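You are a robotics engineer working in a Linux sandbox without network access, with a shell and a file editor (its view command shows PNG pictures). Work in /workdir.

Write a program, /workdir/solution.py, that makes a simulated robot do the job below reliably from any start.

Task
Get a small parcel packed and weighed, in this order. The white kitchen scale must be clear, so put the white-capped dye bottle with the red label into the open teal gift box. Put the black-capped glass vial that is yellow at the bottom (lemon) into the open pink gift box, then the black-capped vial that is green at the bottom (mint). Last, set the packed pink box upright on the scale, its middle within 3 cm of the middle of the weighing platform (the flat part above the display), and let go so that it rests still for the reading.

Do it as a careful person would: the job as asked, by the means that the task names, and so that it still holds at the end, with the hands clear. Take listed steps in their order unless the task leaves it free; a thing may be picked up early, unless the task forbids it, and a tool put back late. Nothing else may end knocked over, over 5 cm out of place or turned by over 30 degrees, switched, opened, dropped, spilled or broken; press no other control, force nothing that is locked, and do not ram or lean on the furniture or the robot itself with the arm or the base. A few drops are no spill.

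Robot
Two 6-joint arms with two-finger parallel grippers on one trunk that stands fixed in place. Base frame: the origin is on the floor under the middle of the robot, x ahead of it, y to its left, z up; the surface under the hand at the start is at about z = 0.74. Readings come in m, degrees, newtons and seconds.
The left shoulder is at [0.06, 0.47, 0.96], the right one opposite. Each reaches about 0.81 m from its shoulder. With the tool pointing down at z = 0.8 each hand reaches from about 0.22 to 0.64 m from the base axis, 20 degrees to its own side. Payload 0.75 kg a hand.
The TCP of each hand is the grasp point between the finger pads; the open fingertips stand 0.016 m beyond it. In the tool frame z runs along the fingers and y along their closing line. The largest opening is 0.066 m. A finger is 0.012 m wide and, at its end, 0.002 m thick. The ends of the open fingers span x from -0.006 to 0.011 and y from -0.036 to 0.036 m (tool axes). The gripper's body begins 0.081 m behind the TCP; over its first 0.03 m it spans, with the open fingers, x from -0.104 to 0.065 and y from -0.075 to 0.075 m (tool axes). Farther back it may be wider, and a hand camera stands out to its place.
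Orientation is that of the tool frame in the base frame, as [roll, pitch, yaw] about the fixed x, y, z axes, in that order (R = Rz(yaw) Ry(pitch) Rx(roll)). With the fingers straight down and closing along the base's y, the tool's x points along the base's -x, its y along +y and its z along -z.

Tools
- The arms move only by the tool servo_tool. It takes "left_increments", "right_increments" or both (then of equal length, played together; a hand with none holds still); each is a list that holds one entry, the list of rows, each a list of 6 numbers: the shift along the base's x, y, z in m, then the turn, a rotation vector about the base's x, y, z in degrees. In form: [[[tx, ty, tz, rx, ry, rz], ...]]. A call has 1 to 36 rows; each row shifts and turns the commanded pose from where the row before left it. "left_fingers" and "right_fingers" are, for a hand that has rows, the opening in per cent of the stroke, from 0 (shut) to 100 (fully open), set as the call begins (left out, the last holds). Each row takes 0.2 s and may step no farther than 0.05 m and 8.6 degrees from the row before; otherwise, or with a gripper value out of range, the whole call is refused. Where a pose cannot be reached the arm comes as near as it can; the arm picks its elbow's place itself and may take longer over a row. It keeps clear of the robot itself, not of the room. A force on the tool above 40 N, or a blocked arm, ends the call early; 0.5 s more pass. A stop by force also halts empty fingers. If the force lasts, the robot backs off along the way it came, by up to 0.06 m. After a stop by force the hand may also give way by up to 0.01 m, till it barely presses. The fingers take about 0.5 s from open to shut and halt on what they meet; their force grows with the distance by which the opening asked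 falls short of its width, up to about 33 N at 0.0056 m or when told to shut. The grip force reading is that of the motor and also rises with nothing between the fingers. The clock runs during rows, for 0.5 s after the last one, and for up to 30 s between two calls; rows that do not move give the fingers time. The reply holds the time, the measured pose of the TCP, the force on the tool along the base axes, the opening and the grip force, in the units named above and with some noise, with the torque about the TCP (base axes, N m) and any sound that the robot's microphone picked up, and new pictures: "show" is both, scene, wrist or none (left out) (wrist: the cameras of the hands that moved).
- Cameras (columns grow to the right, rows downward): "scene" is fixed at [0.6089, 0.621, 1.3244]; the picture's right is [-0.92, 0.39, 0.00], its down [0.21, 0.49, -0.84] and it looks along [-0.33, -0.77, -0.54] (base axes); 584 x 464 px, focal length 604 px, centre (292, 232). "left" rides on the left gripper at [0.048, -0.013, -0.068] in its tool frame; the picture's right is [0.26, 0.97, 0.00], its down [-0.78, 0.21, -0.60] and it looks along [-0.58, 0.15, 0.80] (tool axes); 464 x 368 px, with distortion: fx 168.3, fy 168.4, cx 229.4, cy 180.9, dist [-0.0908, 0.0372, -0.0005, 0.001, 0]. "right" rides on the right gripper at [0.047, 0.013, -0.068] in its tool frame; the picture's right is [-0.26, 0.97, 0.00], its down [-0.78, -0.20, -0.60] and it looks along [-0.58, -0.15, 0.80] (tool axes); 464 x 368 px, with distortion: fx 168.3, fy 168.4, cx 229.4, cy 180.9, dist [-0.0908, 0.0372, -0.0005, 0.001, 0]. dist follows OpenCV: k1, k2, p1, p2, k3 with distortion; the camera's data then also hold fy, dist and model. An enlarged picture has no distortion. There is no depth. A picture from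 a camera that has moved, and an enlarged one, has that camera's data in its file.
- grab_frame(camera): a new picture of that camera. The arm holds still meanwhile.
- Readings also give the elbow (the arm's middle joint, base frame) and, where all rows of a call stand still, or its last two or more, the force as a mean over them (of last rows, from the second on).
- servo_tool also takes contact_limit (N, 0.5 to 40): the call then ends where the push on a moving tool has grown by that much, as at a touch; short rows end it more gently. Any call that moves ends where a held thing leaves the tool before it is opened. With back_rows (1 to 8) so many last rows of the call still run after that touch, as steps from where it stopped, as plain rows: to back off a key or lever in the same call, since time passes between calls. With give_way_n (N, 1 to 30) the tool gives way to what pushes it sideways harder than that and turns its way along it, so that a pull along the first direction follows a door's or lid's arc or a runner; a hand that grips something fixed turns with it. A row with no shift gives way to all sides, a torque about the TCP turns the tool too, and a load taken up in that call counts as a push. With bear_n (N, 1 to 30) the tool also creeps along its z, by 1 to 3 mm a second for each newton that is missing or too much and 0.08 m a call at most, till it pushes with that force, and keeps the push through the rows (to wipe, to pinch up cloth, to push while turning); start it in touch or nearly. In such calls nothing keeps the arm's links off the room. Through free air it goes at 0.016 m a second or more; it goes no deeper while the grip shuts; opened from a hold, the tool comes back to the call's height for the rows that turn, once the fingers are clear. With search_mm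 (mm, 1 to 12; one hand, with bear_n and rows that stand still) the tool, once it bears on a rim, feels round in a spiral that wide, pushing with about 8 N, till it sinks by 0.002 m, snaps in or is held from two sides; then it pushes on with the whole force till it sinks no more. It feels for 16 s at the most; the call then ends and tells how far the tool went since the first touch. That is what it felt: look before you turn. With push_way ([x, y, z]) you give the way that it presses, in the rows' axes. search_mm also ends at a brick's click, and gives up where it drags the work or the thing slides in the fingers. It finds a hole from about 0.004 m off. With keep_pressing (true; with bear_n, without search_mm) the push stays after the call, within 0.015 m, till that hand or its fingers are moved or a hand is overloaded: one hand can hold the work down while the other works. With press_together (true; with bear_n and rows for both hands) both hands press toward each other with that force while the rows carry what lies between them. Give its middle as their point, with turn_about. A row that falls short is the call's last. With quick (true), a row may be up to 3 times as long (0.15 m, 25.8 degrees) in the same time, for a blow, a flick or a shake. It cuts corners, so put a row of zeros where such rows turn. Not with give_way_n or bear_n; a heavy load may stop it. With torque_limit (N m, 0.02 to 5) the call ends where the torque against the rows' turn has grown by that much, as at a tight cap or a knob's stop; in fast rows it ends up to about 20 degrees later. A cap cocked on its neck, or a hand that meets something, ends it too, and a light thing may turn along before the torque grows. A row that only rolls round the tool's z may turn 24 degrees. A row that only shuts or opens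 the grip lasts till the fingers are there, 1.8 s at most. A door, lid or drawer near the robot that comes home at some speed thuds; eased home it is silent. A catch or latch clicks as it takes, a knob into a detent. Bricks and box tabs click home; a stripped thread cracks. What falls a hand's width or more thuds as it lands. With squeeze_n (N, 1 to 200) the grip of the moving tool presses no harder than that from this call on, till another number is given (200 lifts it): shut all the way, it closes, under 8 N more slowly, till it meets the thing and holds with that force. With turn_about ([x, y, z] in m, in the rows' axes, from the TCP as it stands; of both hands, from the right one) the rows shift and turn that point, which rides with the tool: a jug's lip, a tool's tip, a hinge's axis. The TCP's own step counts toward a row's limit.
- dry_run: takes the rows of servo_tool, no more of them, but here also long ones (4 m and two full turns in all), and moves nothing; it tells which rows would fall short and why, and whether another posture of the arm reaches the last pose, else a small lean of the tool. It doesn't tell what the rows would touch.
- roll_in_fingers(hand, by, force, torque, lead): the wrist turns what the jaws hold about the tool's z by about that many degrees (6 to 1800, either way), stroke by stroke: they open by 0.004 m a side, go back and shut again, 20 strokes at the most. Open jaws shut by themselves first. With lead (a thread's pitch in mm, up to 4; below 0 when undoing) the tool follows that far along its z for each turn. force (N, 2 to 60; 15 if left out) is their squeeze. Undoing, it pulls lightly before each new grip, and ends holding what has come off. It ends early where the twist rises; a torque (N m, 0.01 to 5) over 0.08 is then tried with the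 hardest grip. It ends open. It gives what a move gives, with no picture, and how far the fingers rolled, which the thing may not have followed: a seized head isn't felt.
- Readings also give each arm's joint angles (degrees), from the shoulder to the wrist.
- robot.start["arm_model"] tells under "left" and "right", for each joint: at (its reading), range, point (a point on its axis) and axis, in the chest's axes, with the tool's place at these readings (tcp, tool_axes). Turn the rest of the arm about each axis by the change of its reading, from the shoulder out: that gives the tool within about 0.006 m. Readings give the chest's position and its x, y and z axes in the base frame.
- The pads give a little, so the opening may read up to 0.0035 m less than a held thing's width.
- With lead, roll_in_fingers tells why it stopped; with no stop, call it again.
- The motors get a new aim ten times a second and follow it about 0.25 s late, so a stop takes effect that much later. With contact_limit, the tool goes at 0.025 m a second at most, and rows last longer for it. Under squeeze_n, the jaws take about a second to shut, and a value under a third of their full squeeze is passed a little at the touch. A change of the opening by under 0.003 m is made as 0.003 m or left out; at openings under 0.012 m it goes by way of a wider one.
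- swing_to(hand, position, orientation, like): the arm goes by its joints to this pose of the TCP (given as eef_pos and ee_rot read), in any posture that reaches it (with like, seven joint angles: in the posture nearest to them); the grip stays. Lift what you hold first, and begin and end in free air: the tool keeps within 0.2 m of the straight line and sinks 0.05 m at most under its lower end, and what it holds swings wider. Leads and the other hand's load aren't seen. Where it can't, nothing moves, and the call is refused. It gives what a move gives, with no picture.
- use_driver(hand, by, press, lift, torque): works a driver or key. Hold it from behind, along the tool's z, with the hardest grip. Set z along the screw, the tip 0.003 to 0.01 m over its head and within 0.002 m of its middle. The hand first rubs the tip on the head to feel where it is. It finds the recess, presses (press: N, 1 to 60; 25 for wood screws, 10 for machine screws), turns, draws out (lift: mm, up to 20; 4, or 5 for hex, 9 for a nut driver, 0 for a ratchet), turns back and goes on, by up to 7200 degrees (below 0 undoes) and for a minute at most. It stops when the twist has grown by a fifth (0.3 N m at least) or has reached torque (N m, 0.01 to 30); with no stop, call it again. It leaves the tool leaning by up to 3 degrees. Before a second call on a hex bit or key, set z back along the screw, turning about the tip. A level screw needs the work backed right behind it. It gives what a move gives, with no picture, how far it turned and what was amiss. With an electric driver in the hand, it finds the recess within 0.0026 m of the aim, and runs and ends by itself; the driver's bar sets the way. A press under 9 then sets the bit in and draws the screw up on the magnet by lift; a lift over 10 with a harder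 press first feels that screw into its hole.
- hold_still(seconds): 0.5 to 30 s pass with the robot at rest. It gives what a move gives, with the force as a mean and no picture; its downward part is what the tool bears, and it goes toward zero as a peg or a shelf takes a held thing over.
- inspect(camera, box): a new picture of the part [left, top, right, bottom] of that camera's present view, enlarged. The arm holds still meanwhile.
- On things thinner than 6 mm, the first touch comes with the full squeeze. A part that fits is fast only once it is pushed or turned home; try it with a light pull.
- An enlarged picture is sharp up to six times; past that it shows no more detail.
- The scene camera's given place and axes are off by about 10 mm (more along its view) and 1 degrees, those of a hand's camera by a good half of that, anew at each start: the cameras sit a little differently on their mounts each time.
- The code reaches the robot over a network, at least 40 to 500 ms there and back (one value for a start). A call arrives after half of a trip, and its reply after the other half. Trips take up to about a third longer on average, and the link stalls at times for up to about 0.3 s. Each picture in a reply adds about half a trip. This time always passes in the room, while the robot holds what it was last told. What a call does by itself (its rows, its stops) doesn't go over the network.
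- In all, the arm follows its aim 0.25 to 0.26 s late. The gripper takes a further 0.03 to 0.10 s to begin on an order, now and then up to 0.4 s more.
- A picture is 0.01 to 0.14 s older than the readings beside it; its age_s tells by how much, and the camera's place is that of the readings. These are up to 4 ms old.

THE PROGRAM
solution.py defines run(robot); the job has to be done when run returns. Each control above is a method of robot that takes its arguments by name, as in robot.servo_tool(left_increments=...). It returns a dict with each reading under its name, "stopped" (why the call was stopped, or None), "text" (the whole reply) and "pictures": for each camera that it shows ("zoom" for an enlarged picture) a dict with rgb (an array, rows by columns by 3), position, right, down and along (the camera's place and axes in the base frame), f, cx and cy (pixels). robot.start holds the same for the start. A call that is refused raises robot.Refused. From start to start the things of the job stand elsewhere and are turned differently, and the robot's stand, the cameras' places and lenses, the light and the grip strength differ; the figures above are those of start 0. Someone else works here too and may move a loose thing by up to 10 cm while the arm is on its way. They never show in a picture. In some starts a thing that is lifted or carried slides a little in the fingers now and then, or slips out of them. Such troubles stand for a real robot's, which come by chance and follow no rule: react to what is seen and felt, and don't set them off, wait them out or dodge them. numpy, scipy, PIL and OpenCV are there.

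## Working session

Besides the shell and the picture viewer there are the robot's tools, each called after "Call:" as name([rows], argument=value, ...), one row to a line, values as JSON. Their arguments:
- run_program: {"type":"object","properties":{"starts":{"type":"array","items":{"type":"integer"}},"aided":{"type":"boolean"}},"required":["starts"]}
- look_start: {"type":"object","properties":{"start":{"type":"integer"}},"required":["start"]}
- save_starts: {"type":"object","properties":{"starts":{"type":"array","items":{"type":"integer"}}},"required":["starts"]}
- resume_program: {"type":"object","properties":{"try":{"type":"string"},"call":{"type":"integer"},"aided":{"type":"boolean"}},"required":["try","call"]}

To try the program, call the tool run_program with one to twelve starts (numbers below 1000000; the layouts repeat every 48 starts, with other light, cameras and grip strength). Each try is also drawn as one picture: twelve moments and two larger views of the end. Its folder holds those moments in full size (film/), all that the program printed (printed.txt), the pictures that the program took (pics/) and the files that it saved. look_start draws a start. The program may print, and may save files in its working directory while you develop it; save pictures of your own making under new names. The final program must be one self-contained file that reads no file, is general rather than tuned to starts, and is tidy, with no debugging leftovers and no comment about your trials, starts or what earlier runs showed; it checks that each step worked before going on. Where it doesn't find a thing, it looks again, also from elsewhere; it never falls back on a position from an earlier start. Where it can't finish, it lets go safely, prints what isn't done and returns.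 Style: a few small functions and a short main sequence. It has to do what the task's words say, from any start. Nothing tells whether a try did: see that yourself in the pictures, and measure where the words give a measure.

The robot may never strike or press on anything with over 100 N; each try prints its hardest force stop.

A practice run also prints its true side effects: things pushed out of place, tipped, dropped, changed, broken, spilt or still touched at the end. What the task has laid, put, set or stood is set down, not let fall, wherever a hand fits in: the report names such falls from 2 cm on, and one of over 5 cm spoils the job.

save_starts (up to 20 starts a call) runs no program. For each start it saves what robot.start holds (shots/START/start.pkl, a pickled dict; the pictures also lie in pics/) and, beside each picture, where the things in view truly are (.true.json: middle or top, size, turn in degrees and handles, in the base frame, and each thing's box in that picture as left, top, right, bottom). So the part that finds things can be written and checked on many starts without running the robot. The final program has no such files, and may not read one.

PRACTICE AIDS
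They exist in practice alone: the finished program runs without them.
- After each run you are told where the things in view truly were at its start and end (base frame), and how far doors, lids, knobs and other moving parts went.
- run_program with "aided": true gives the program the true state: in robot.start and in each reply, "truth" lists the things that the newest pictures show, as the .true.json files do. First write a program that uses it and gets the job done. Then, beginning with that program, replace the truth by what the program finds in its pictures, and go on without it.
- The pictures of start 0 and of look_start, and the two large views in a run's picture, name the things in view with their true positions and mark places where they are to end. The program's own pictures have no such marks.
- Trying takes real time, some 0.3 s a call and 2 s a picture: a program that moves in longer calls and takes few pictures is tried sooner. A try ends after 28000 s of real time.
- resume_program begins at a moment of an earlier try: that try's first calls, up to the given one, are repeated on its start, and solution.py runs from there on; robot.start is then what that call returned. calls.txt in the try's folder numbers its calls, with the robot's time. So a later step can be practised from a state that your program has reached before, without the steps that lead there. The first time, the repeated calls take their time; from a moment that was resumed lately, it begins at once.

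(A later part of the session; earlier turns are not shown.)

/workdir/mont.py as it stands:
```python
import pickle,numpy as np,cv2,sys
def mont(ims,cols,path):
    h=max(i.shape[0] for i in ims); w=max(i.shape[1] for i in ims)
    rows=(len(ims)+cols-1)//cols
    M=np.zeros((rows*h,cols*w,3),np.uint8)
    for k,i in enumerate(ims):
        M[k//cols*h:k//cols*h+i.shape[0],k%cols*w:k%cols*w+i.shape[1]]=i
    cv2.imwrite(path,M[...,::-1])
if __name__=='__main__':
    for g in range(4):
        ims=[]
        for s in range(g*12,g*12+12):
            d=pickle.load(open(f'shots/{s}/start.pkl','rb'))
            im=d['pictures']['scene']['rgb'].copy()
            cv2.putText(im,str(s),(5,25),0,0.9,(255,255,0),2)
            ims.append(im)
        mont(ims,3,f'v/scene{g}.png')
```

View /workdir/v/scene0.png

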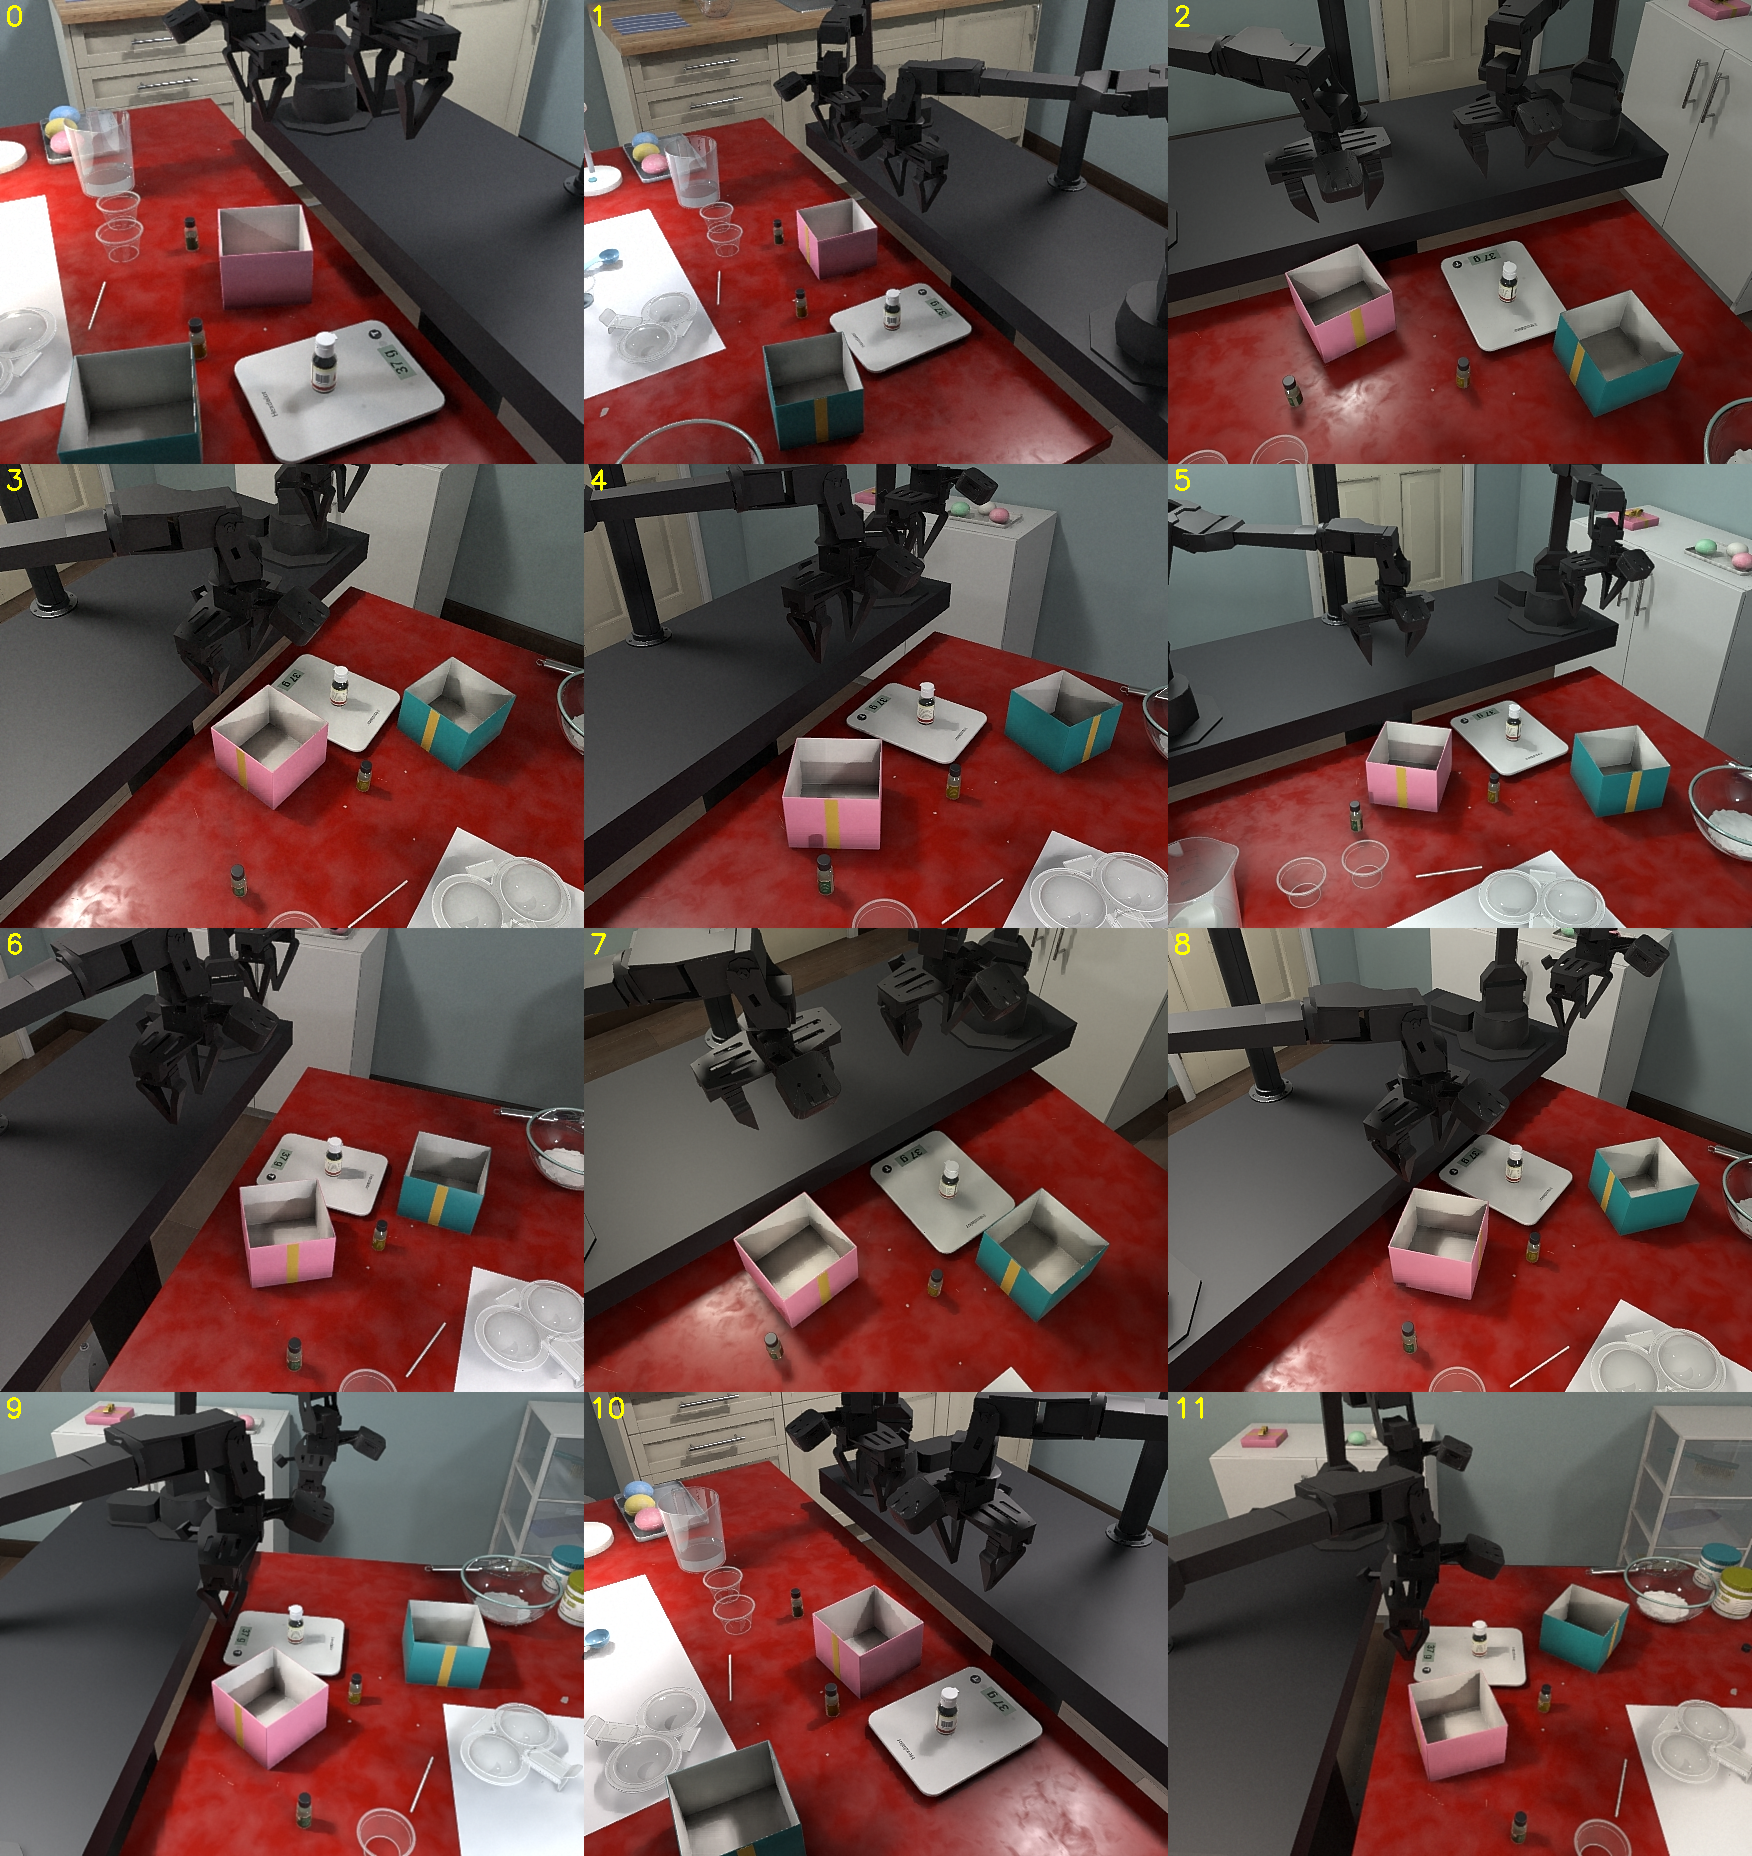

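View /workdir/v/scene1.png

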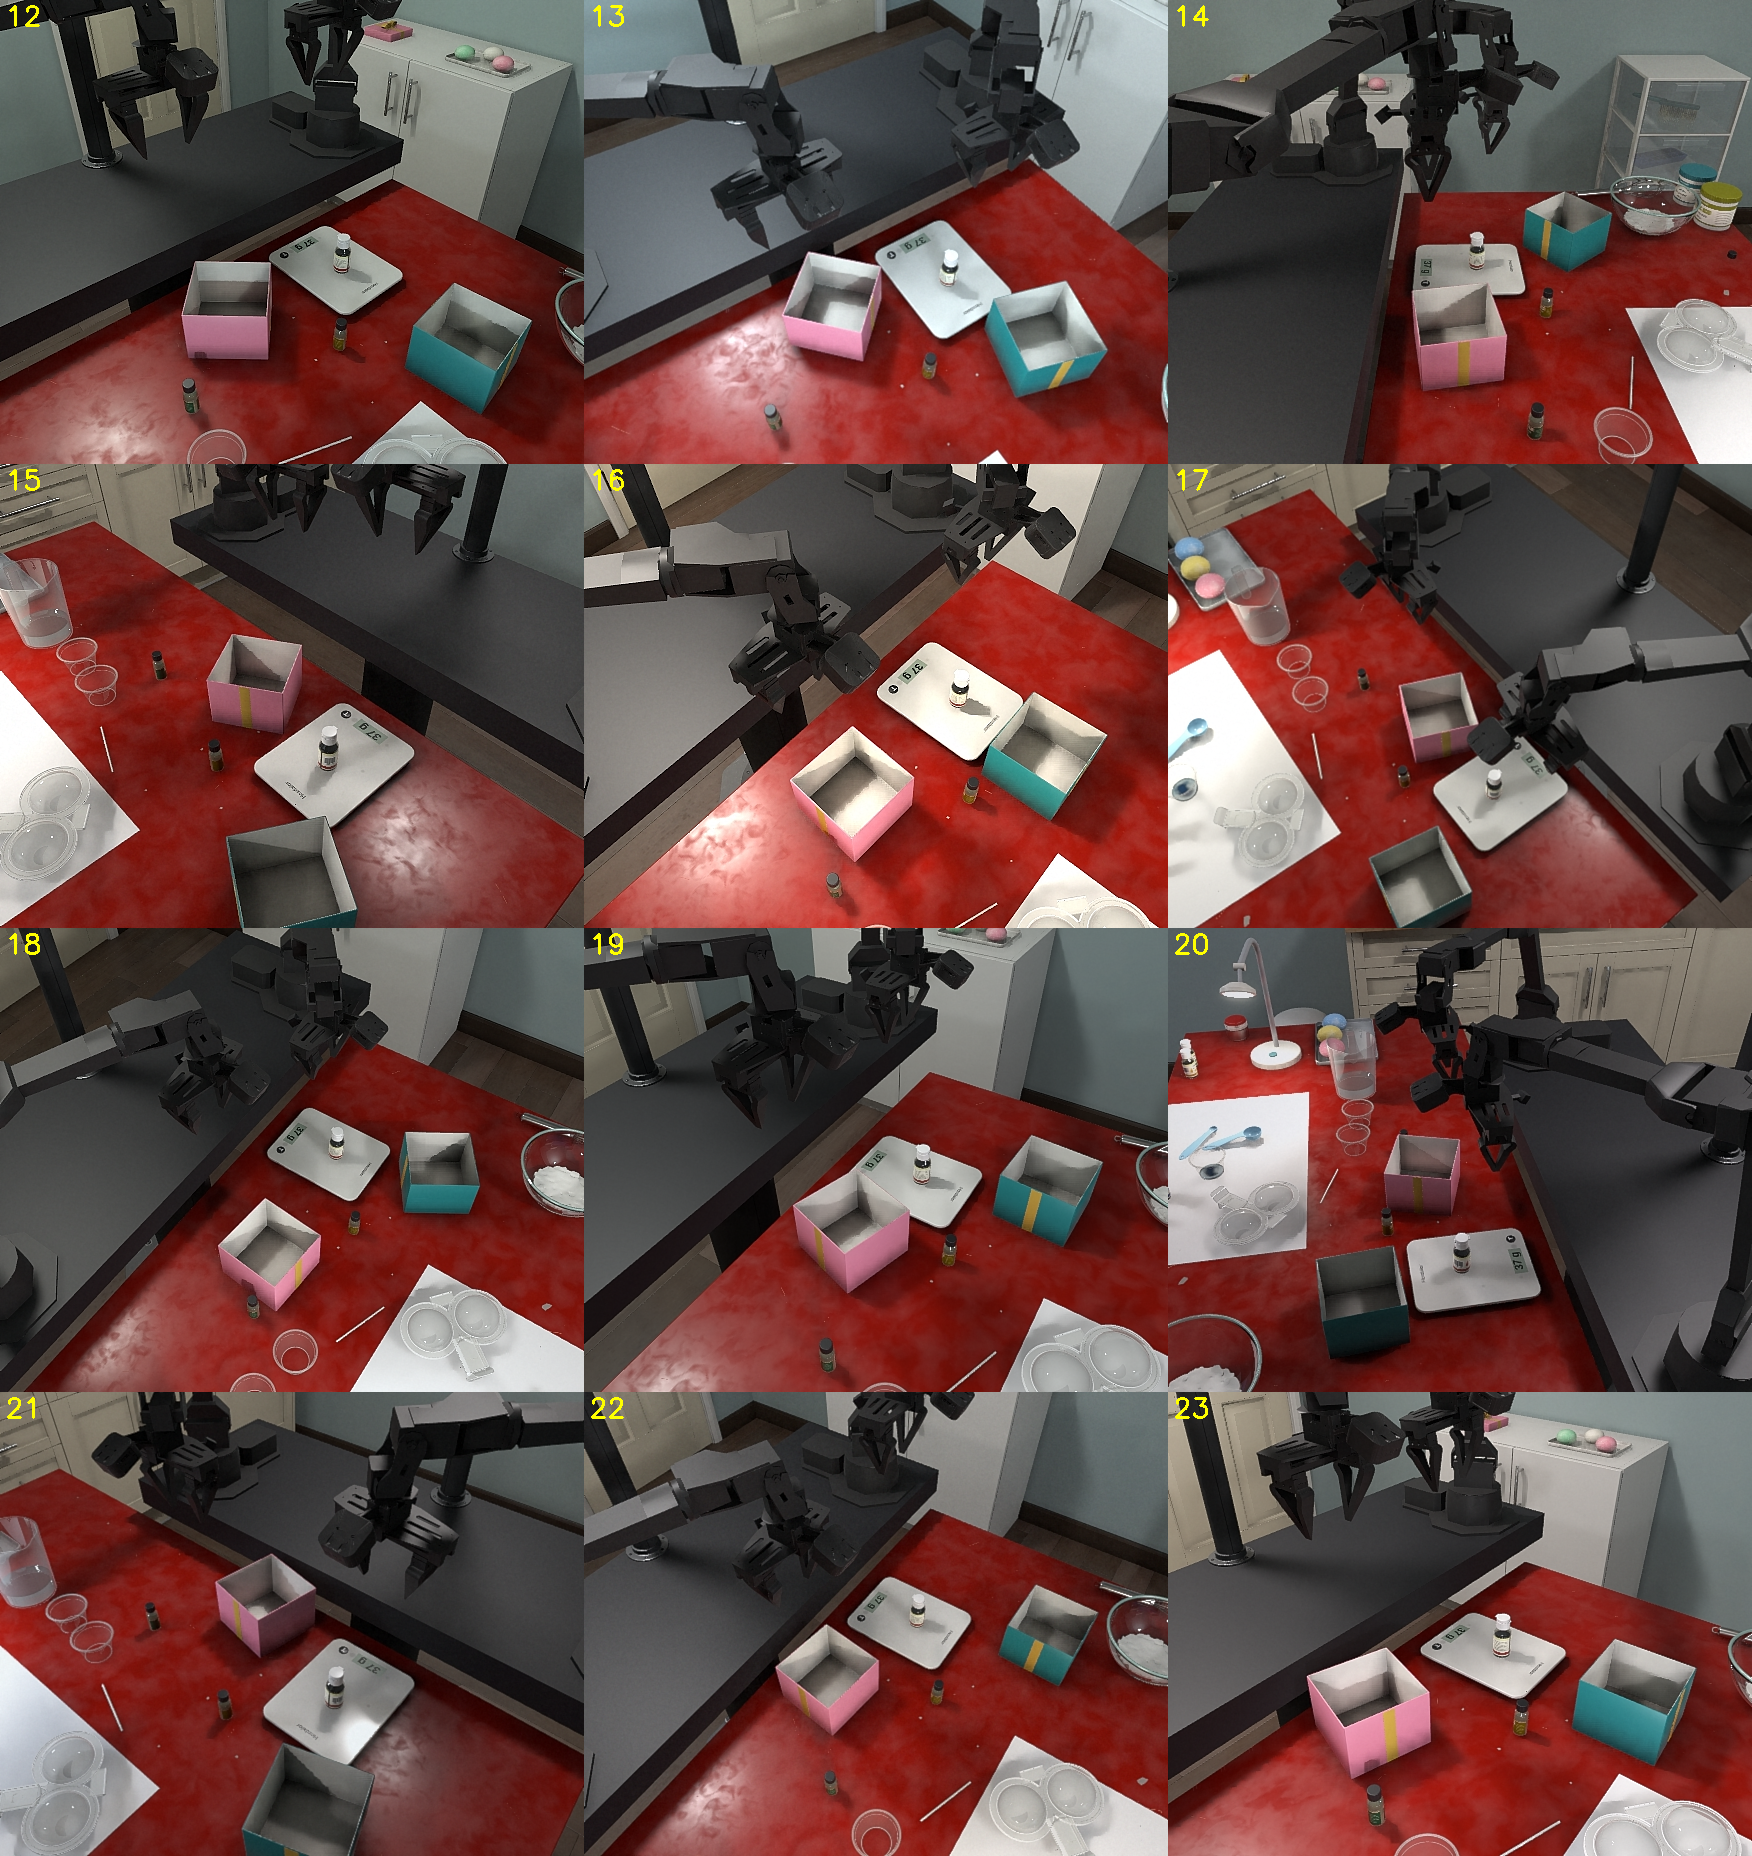

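View /workdir/v/scene2.png

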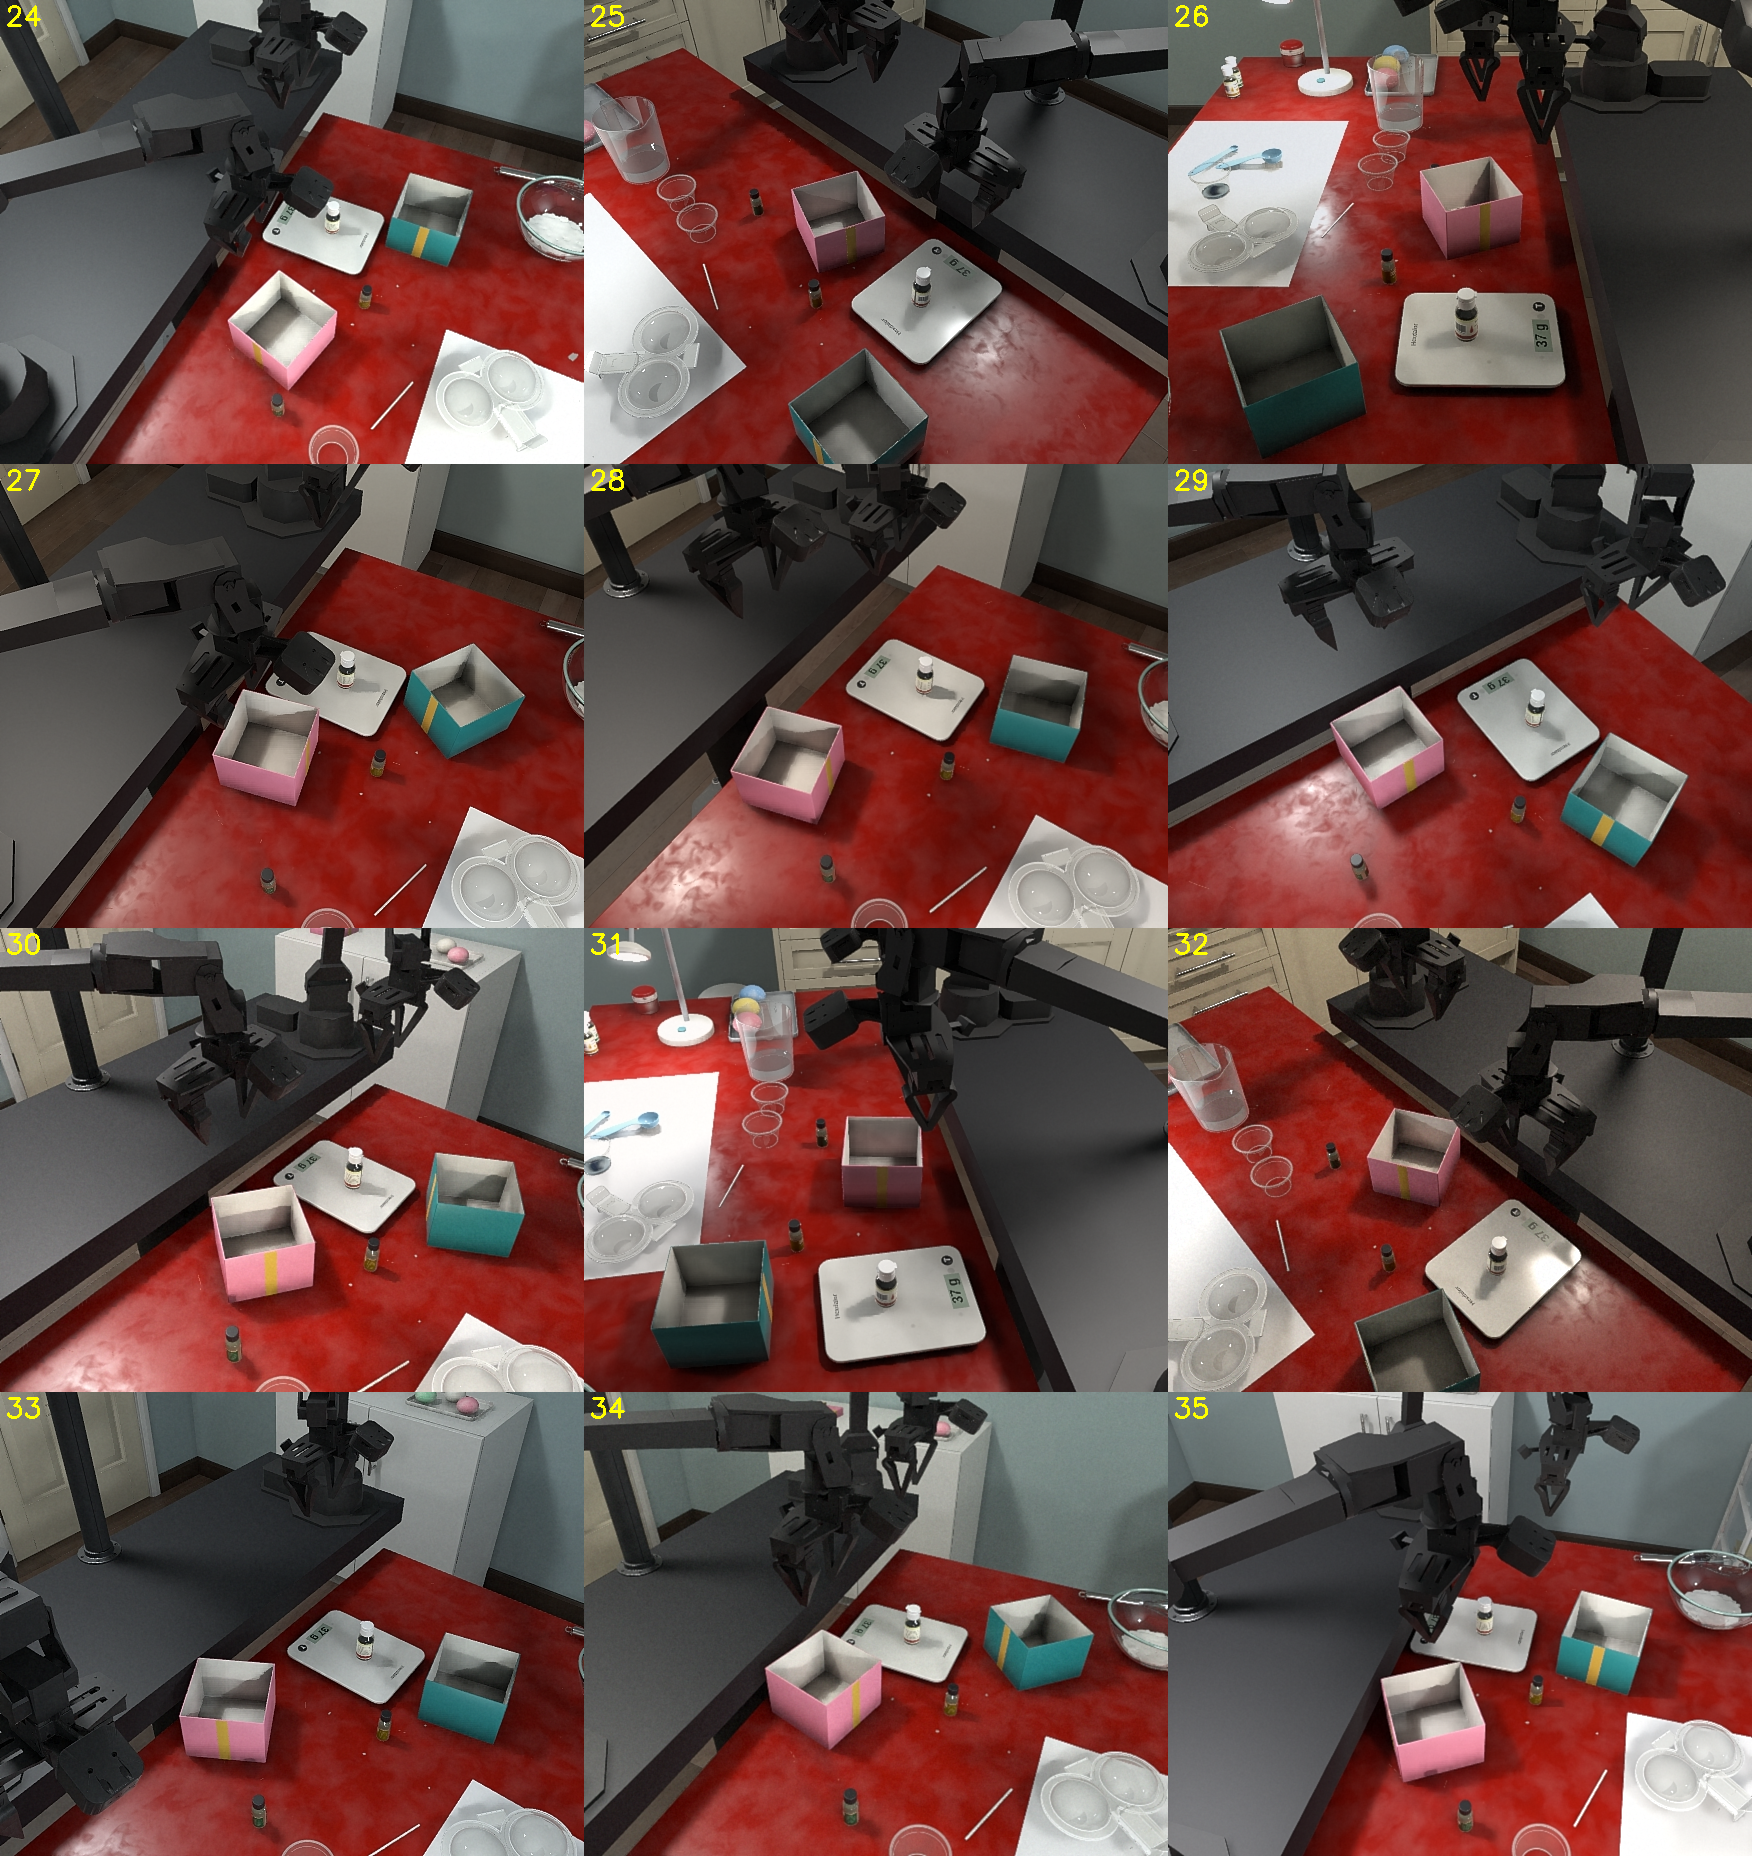

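View /workdir/v/scene3.png

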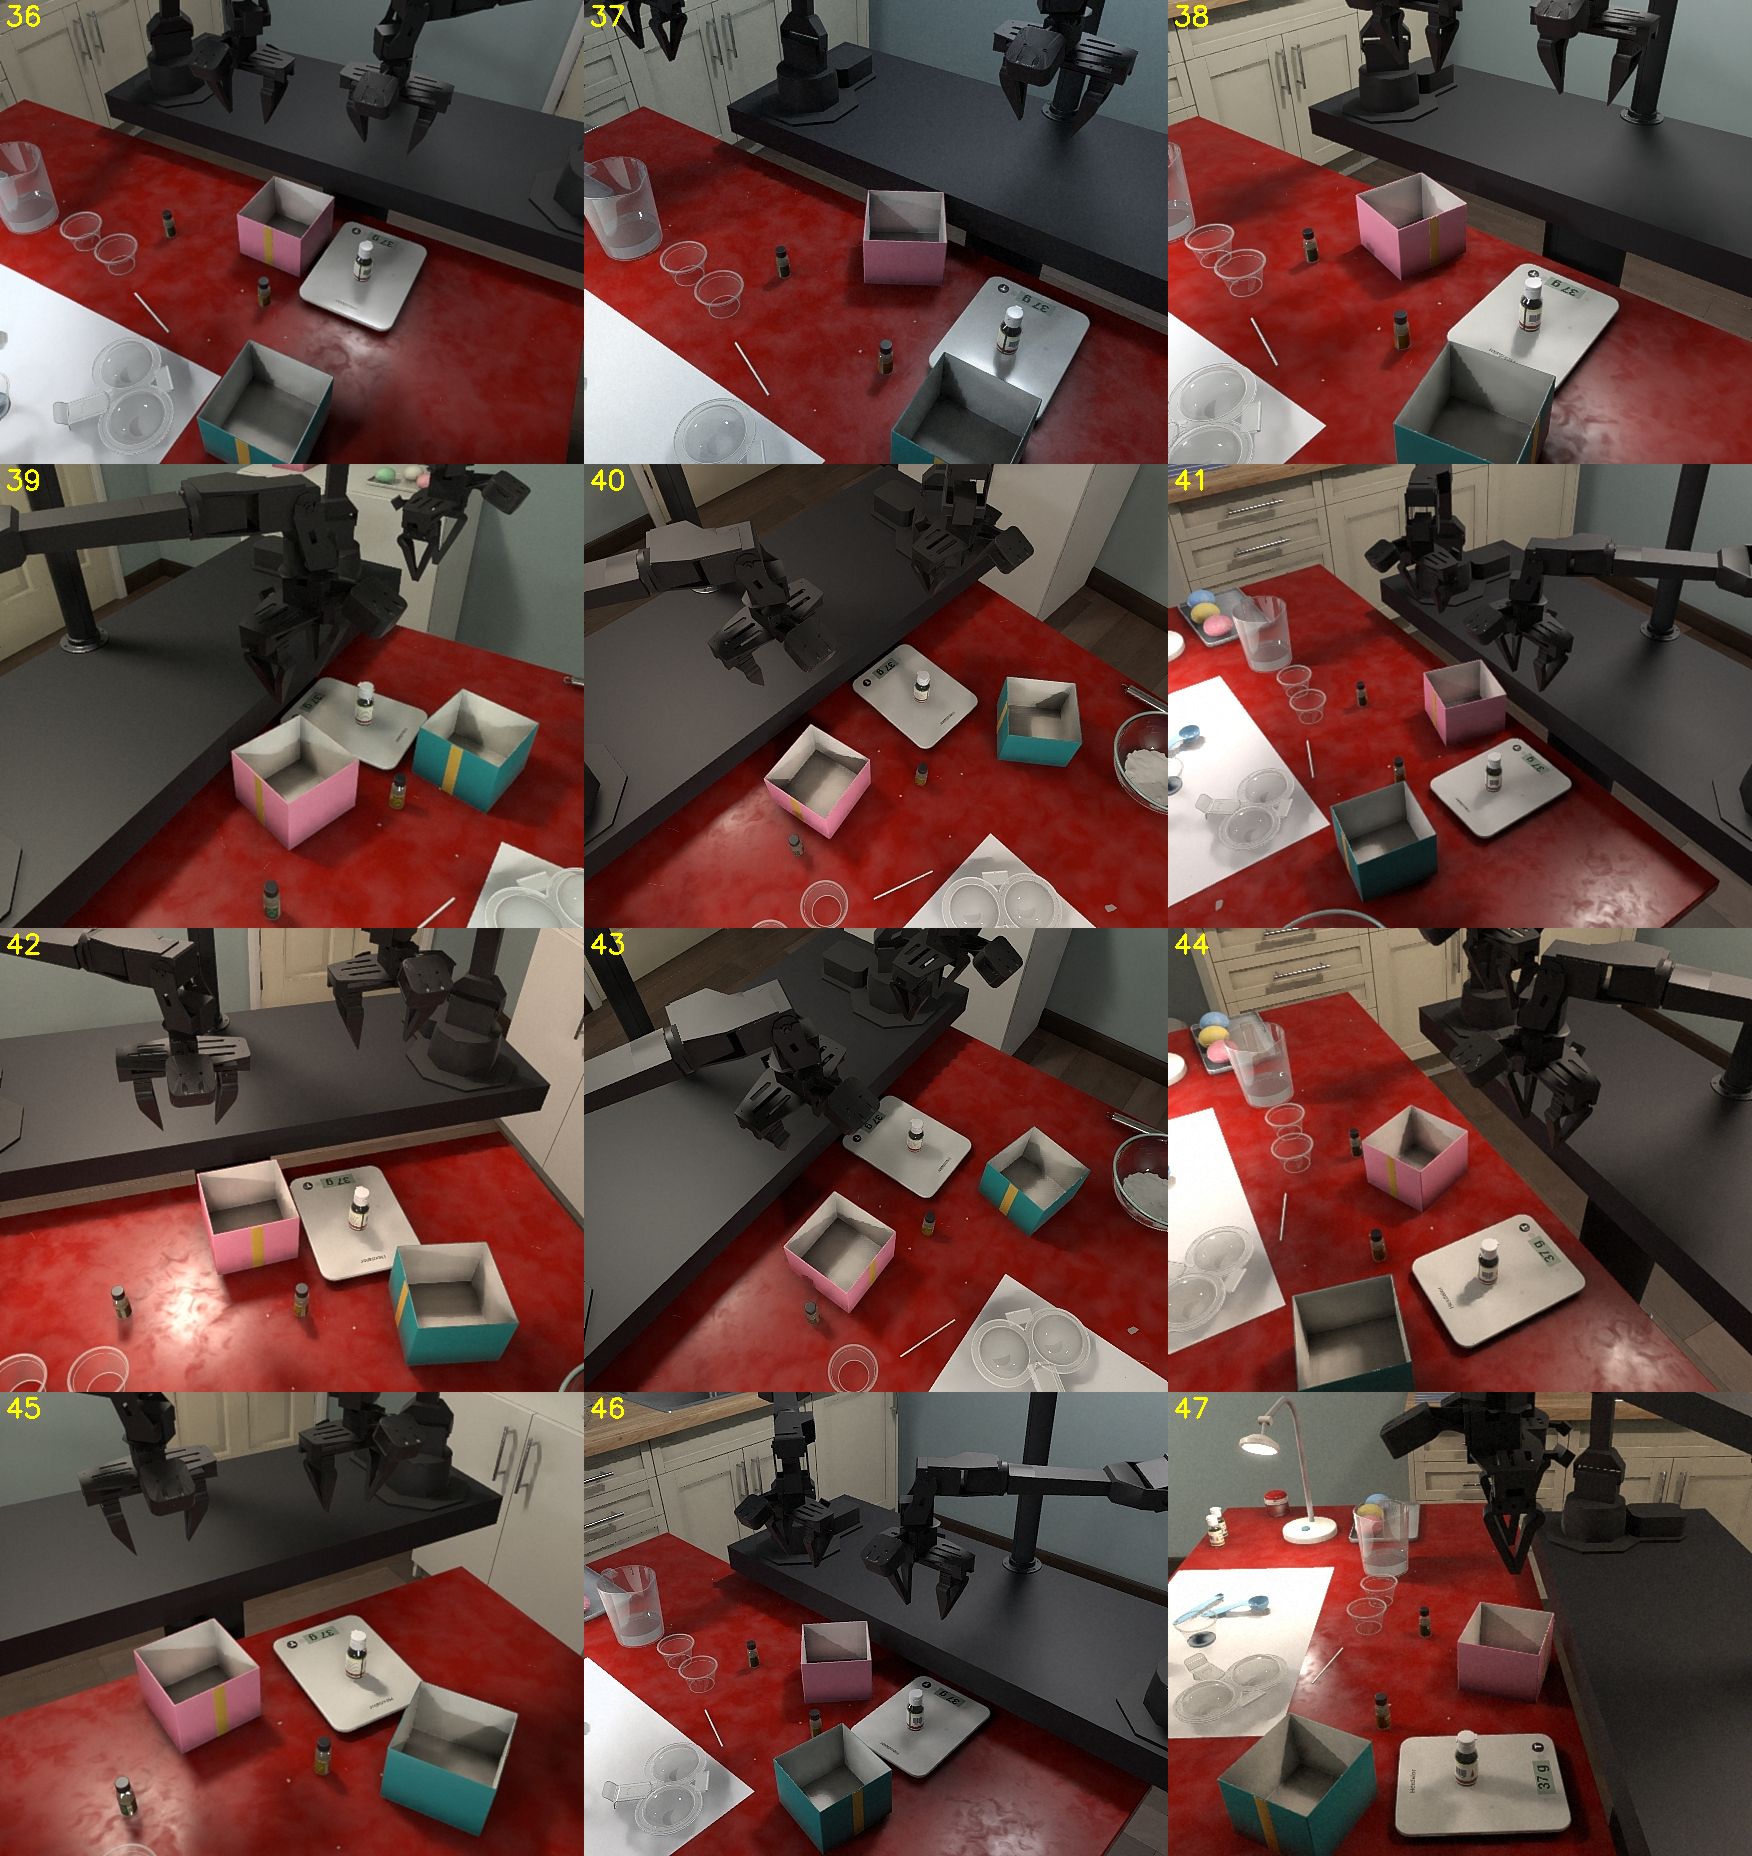

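```bash
cd /workdir; python3 -c "
from mont import *
ims=[]
for s in [1,5,9,16,28,42]:
    d=pickle.load(open(f'shots/{s}/start.pkl','rb'))
    ims+= [d['pictures'][c]['rgb'] for c in ['left','right']]
mont(ims,4,'v/w.png')
for s in [0,1,2,3]:
  d=pickle.load(open(f'shots/{s}/start.pkl','rb'))
  from scipy.spatial.transform import Rotation as R
  for h in ['left','right']:
    m=d['arm_model'][h]; p=np.array(m['point']); 
    print(h,m['at'],np.linalg.norm(p[3]-p[1]),np.linalg.norm(p[5]-p[3]),np.linalg.norm(p[5]-m['tcp']),np.linalg.norm(p[5]-p[1]),p[1],d['chest position'])
    c=d['pictures'][h]; Rt=R.from_euler('xyz',d[h+'_ee_rot'],degrees=True).as_matrix()
    print('   ',(Rt.T@(c['position']-d[h+'_eef_pos'])).round(4),(Rt.T@c['right']).round(3),(Rt.T@c['along']).round(3),c['f'],c['cx'],c['cy'],c['dist'])
"

```

```text
left [59.99, 12.63, 0.0, 69.45, 0.02, 98.63, 59.87] 0.30583346775655534 0.29999868333044394 0.199714646433355 0.5293418744063235 [0.06 0.47 0.  ] [-0.0001, -0.0001, 0.9599]
    [ 0.0471 -0.0121 -0.0678] [ 0.256  0.967 -0.001] [-0.577  0.154  0.802] 168.3 229.4 180.9 [-0.0908  0.0372 -0.0005  0.001   0.    ]
right [51.66, 15.67, 0.0, 76.28, 0.08, 88.79, 51.59] 0.3058655423548066 0.3000352145998866 0.19971714998967918 0.5107946554144827 [ 0.06 -0.47  0.  ] [-0.0001, -0.0001, 0.9599]
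    [ 0.0469  0.0143 -0.0684] [-0.256  0.967 -0.001] [-0.578 -0.152  0.802] 168.3 229.4 180.9 [-0.0908  0.0372 -0.0005  0.001   0.    ]
left [51.09, 12.57, 0.0, 80.72, -0.03, 87.44, 51.0] 0.3058860245254758 0.3000217658770777 0.19981491435826304 0.49785686698086223 [0.06 0.47 0.  ] [-0.0, -0.0001, 0.9601]
    [ 0.0475 -0.0128 -0.0681] [ 0.257  0.967 -0.   ] [-0.576  0.153  0.803] 168.3 229.4 180.9 [-0.0908  0.0372 -0.0005  0.001   0.    ]
right [52.14, 17.93, 0.0, 73.04, -0.01, 89.79, 52.02] 0.3058887869798434 0.29992707446977845 0.19971667431639253 0.5198216040143003 [ 0.06 -0.47  0.  ] [-0.0, -0.0001, 0.9601]
    [ 0.046   0.0119 -0.0685] [-0.257  0.967 -0.   ] [-0.576 -0.153  0.803] 168.3 229.4 180.9 [-0.0908  0.0372 -0.0005  0.001   0.    ]
left [50.83, 11.07, 0.0, 82.79, -0.04, 86.78, 50.73] 0.3058788812585792 0.29998474961237614 0.19971171723261505 0.49152985667200316 [0.06 0.47 0.  ] [0.0001, 0.0001, 0.9599]
    [ 0.0474 -0.0132 -0.0679] [ 0.256  0.967 -0.   ] [-0.575  0.153  0.803] 168.3 229.4 180.9 [-0.0908  0.0372 -0.0005  0.001   0.    ]
right [52.63, 20.03, 0.0, 69.87, -0.09, 90.8, 52.57] 0.30587113299558033 0.3000715081443088 0.19971572296642046 0.5282837495134598 [ 0.06 -0.47  0.  ] [0.0001, 0.0001, 0.9599]
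    [ 0.0465  0.0115 -0.0684] [-0.256  0.967  0.001] [-0.576 -0.154  0.803] 168.3 229.4 180.9 [-0.0908  0.0372 -0.0005  0.001   0.    ]
left [49.58, 3.39, 0.0, 78.88, 0.04, 98.38, 49.48] 0.3058173637974142 0.2999618975803427 0.19981286244884233 0.5033205141855436 [0.06 0.47 0.  ] [0.0001, 0.0, 0.9599]
    [ 0.047  -0.013  -0.0679] [0.257 0.966 0.   ] [-0.577  0.153  0.803] 168.3 229.4 180.9 [-0.0908  0.0372 -0.0005  0.001   0.    ]
right [52.69, 20.49, 0.0, 69.17, 0.03, 91.18, 52.53] 0.30589001291313844 0.2999734821613404 0.19972135589365503 0.5300210844862683 [ 0.06 -0.47  0.  ] [0.0001, 0.0, 0.9599]
    [ 0.0463  0.0133 -0.0688] [-0.256  0.967 -0.001] [-0.577 -0.152  0.802] 168.3 229.4 180.9 [-0.0908  0.0372 -0.0005  0.001   0.    ]
```

View /workdir/v/w.png

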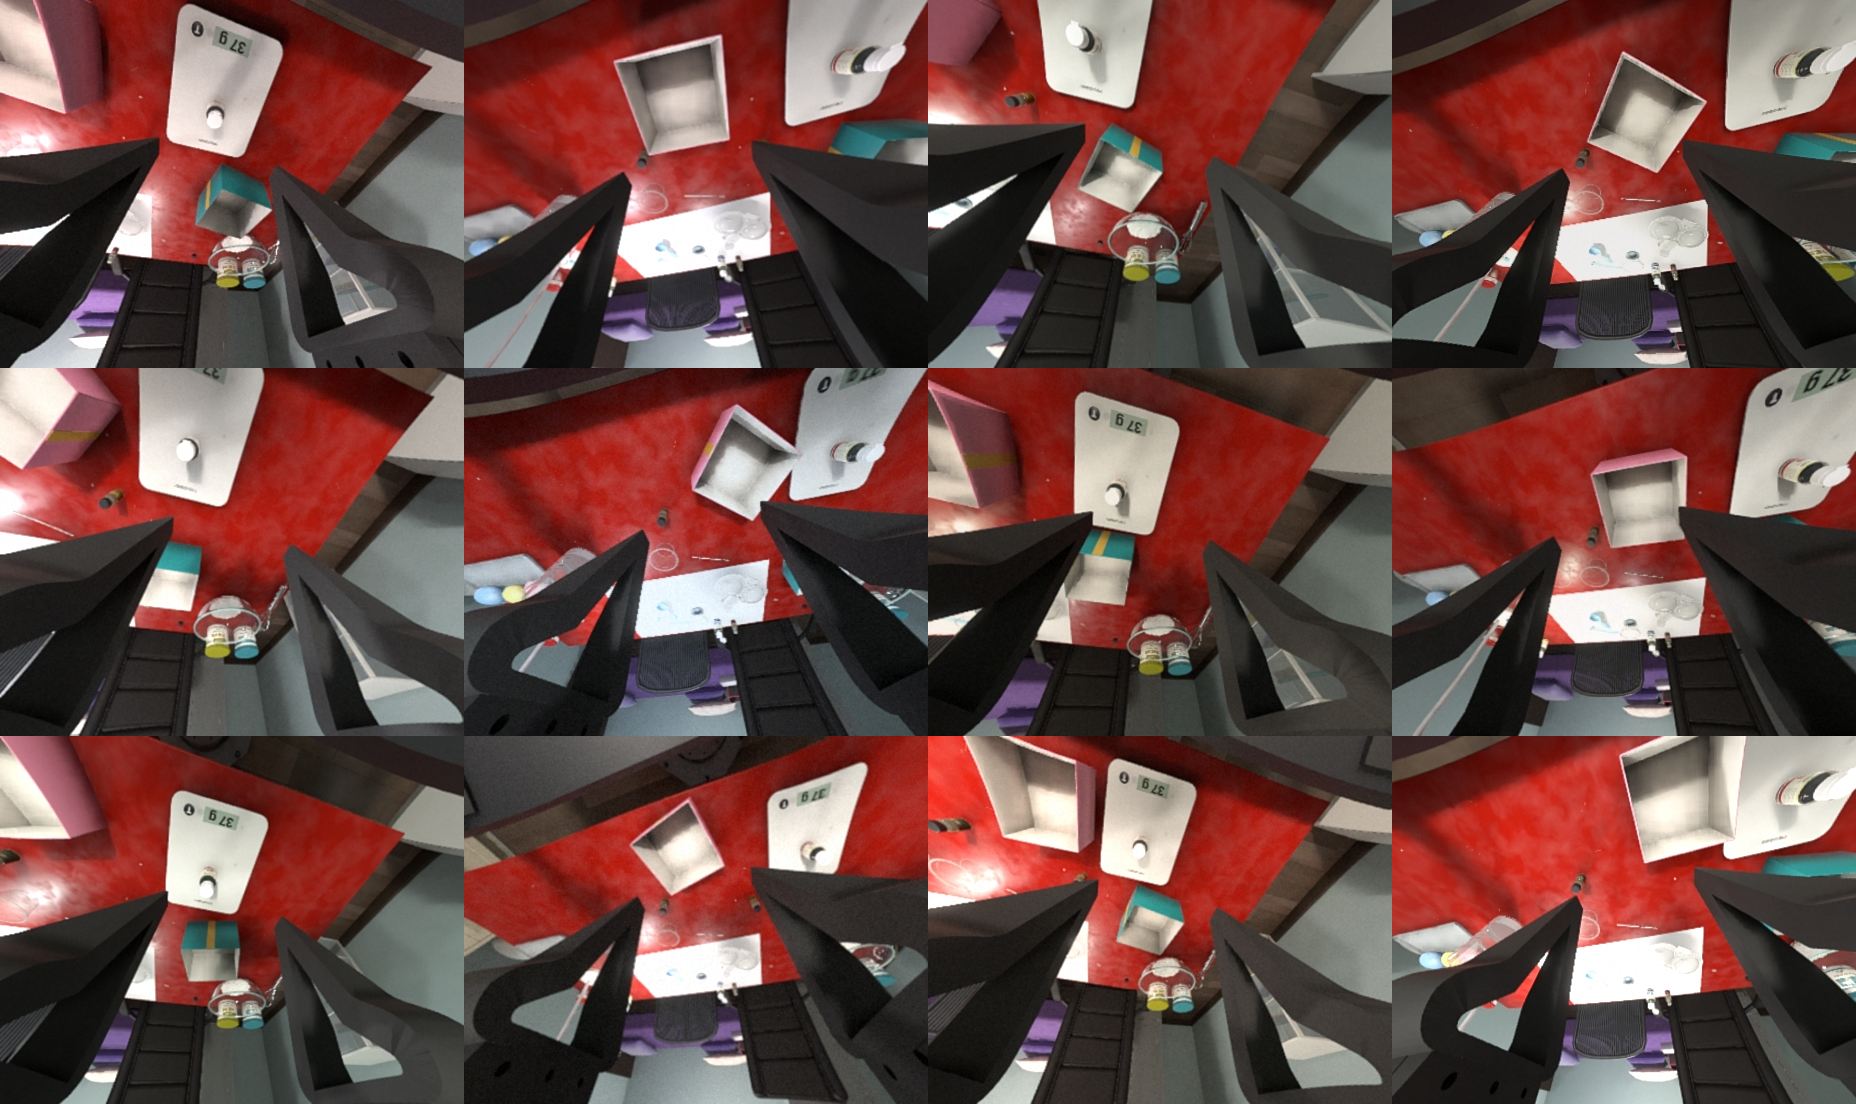

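```bash
cd /workdir; cat > solution.py <<'E'
import numpy as np, pickle, time
from scipy.spatial.transform import Rotation as Rot
LOG=[]
def rot(e): return Rot.from_euler('xyz',e,degrees=True).as_matrix()
def tool(az,tilt):
    return Rot.from_euler('z',az,degrees=True).as_matrix()@Rot.from_euler('y',-tilt,degrees=True).as_matrix()@np.diag([-1.,1,-1])
def run(robot):
    last=[robot.start]
    print(robot.start.keys()); print(robot.start.get('truth'))
    cmd={h:(np.array(robot.start[h+'_eef_pos']),rot(robot.start[h+'_ee_rot'])) for h in('left','right')}
    def rec(tag,r):
        LOG.append((tag,r)); last[0]=r; return r
    def move(h,p,R,**kw):
        p0,R0=cmd[h]; d=np.array(p)-p0; rv=Rot.from_matrix(R@R0.T).as_rotvec(degrees=True)
        n=int(max(1,np.ceil(np.linalg.norm(d)/0.03),np.ceil(np.linalg.norm(rv)/8)))
        rows=[list(d/n)+list(rv/n)]*n+[[0]*6]
        r=robot.servo_tool(**{h+'_increments':[rows]},**kw); cmd[h]=(np.array(p),R)
        e=np.array(r[h+'_eef_pos'])-p; er=Rot.from_matrix(rot(r[h+'_ee_rot'])@R.T).as_rotvec(degrees=True)
        print(h,np.round(p,3),'err',(e*1000).round(1),er.round(1),r[h+'_ft_force'],r[h+'_joint angles'],r['t'],r['stopped'])
        return rec(h,r)
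    rec('start',robot.start)
    r=move('right',[0.25,-0.35,1.0],tool(0,0)); print(r['text'])
    move('left',[0.25,0.35,1.0],tool(0,0),show='both')
    rec('zoom',robot.inspect(camera='scene',box=[146,150,438,382]))
    print({k:v for k,v in last[0]['pictures']['zoom'].items() if k!='rgb'},last[0]['pictures']['zoom']['rgb'].shape,last[0].keys())
    for p,az,t in [([0.35,0.15,1.0],-45,0),([0.35,0.15,0.9],-45,0),([0.35,0.15,0.9],-45,20),([0.35,0.15,0.9],0,0),([0.35,0.15,0.9],-90,0),([0.48,0.02,0.9],-45,20),([0.55,0.2,0.92],-25,20),([0.35,-0.08,0.92],-60,20)]:
        move('left',p,tool(az,t),show='both')
    move('left',[0.35,0.15,0.95],tool(-45,0),show='wrist',left_fingers=0)
    rec('zoom',robot.inspect(camera='left',box=[116,40,348,224]))
    print({k:v for k,v in last[0]['pictures']['zoom'].items() if k!='rgb'},last[0]['pictures']['zoom']['rgb'].shape)
    move('left',[0.25,0.35,1.0],tool(0,0),left_fingers=100)
    for p,az,t in [([0.42,-0.23,0.95],30,0),([0.42,-0.23,0.86],30,0),([0.42,-0.23,0.92],30,20),([0.34,-0.1,0.92],50,0),([0.34,-0.1,0.92],0,0),([0.48,0.02,0.9],50,20),([0.35,0.1,0.92],60,20)]:
        move('right',p,tool(az,t),show='both')
    r=robot.dry_run(right_increments=[[[0.2,0.2,0,0,0,0]]]); print(r)
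    pickle.dump(LOG,open('log.pkl','wb'))
E
```

```text
(no output)
```

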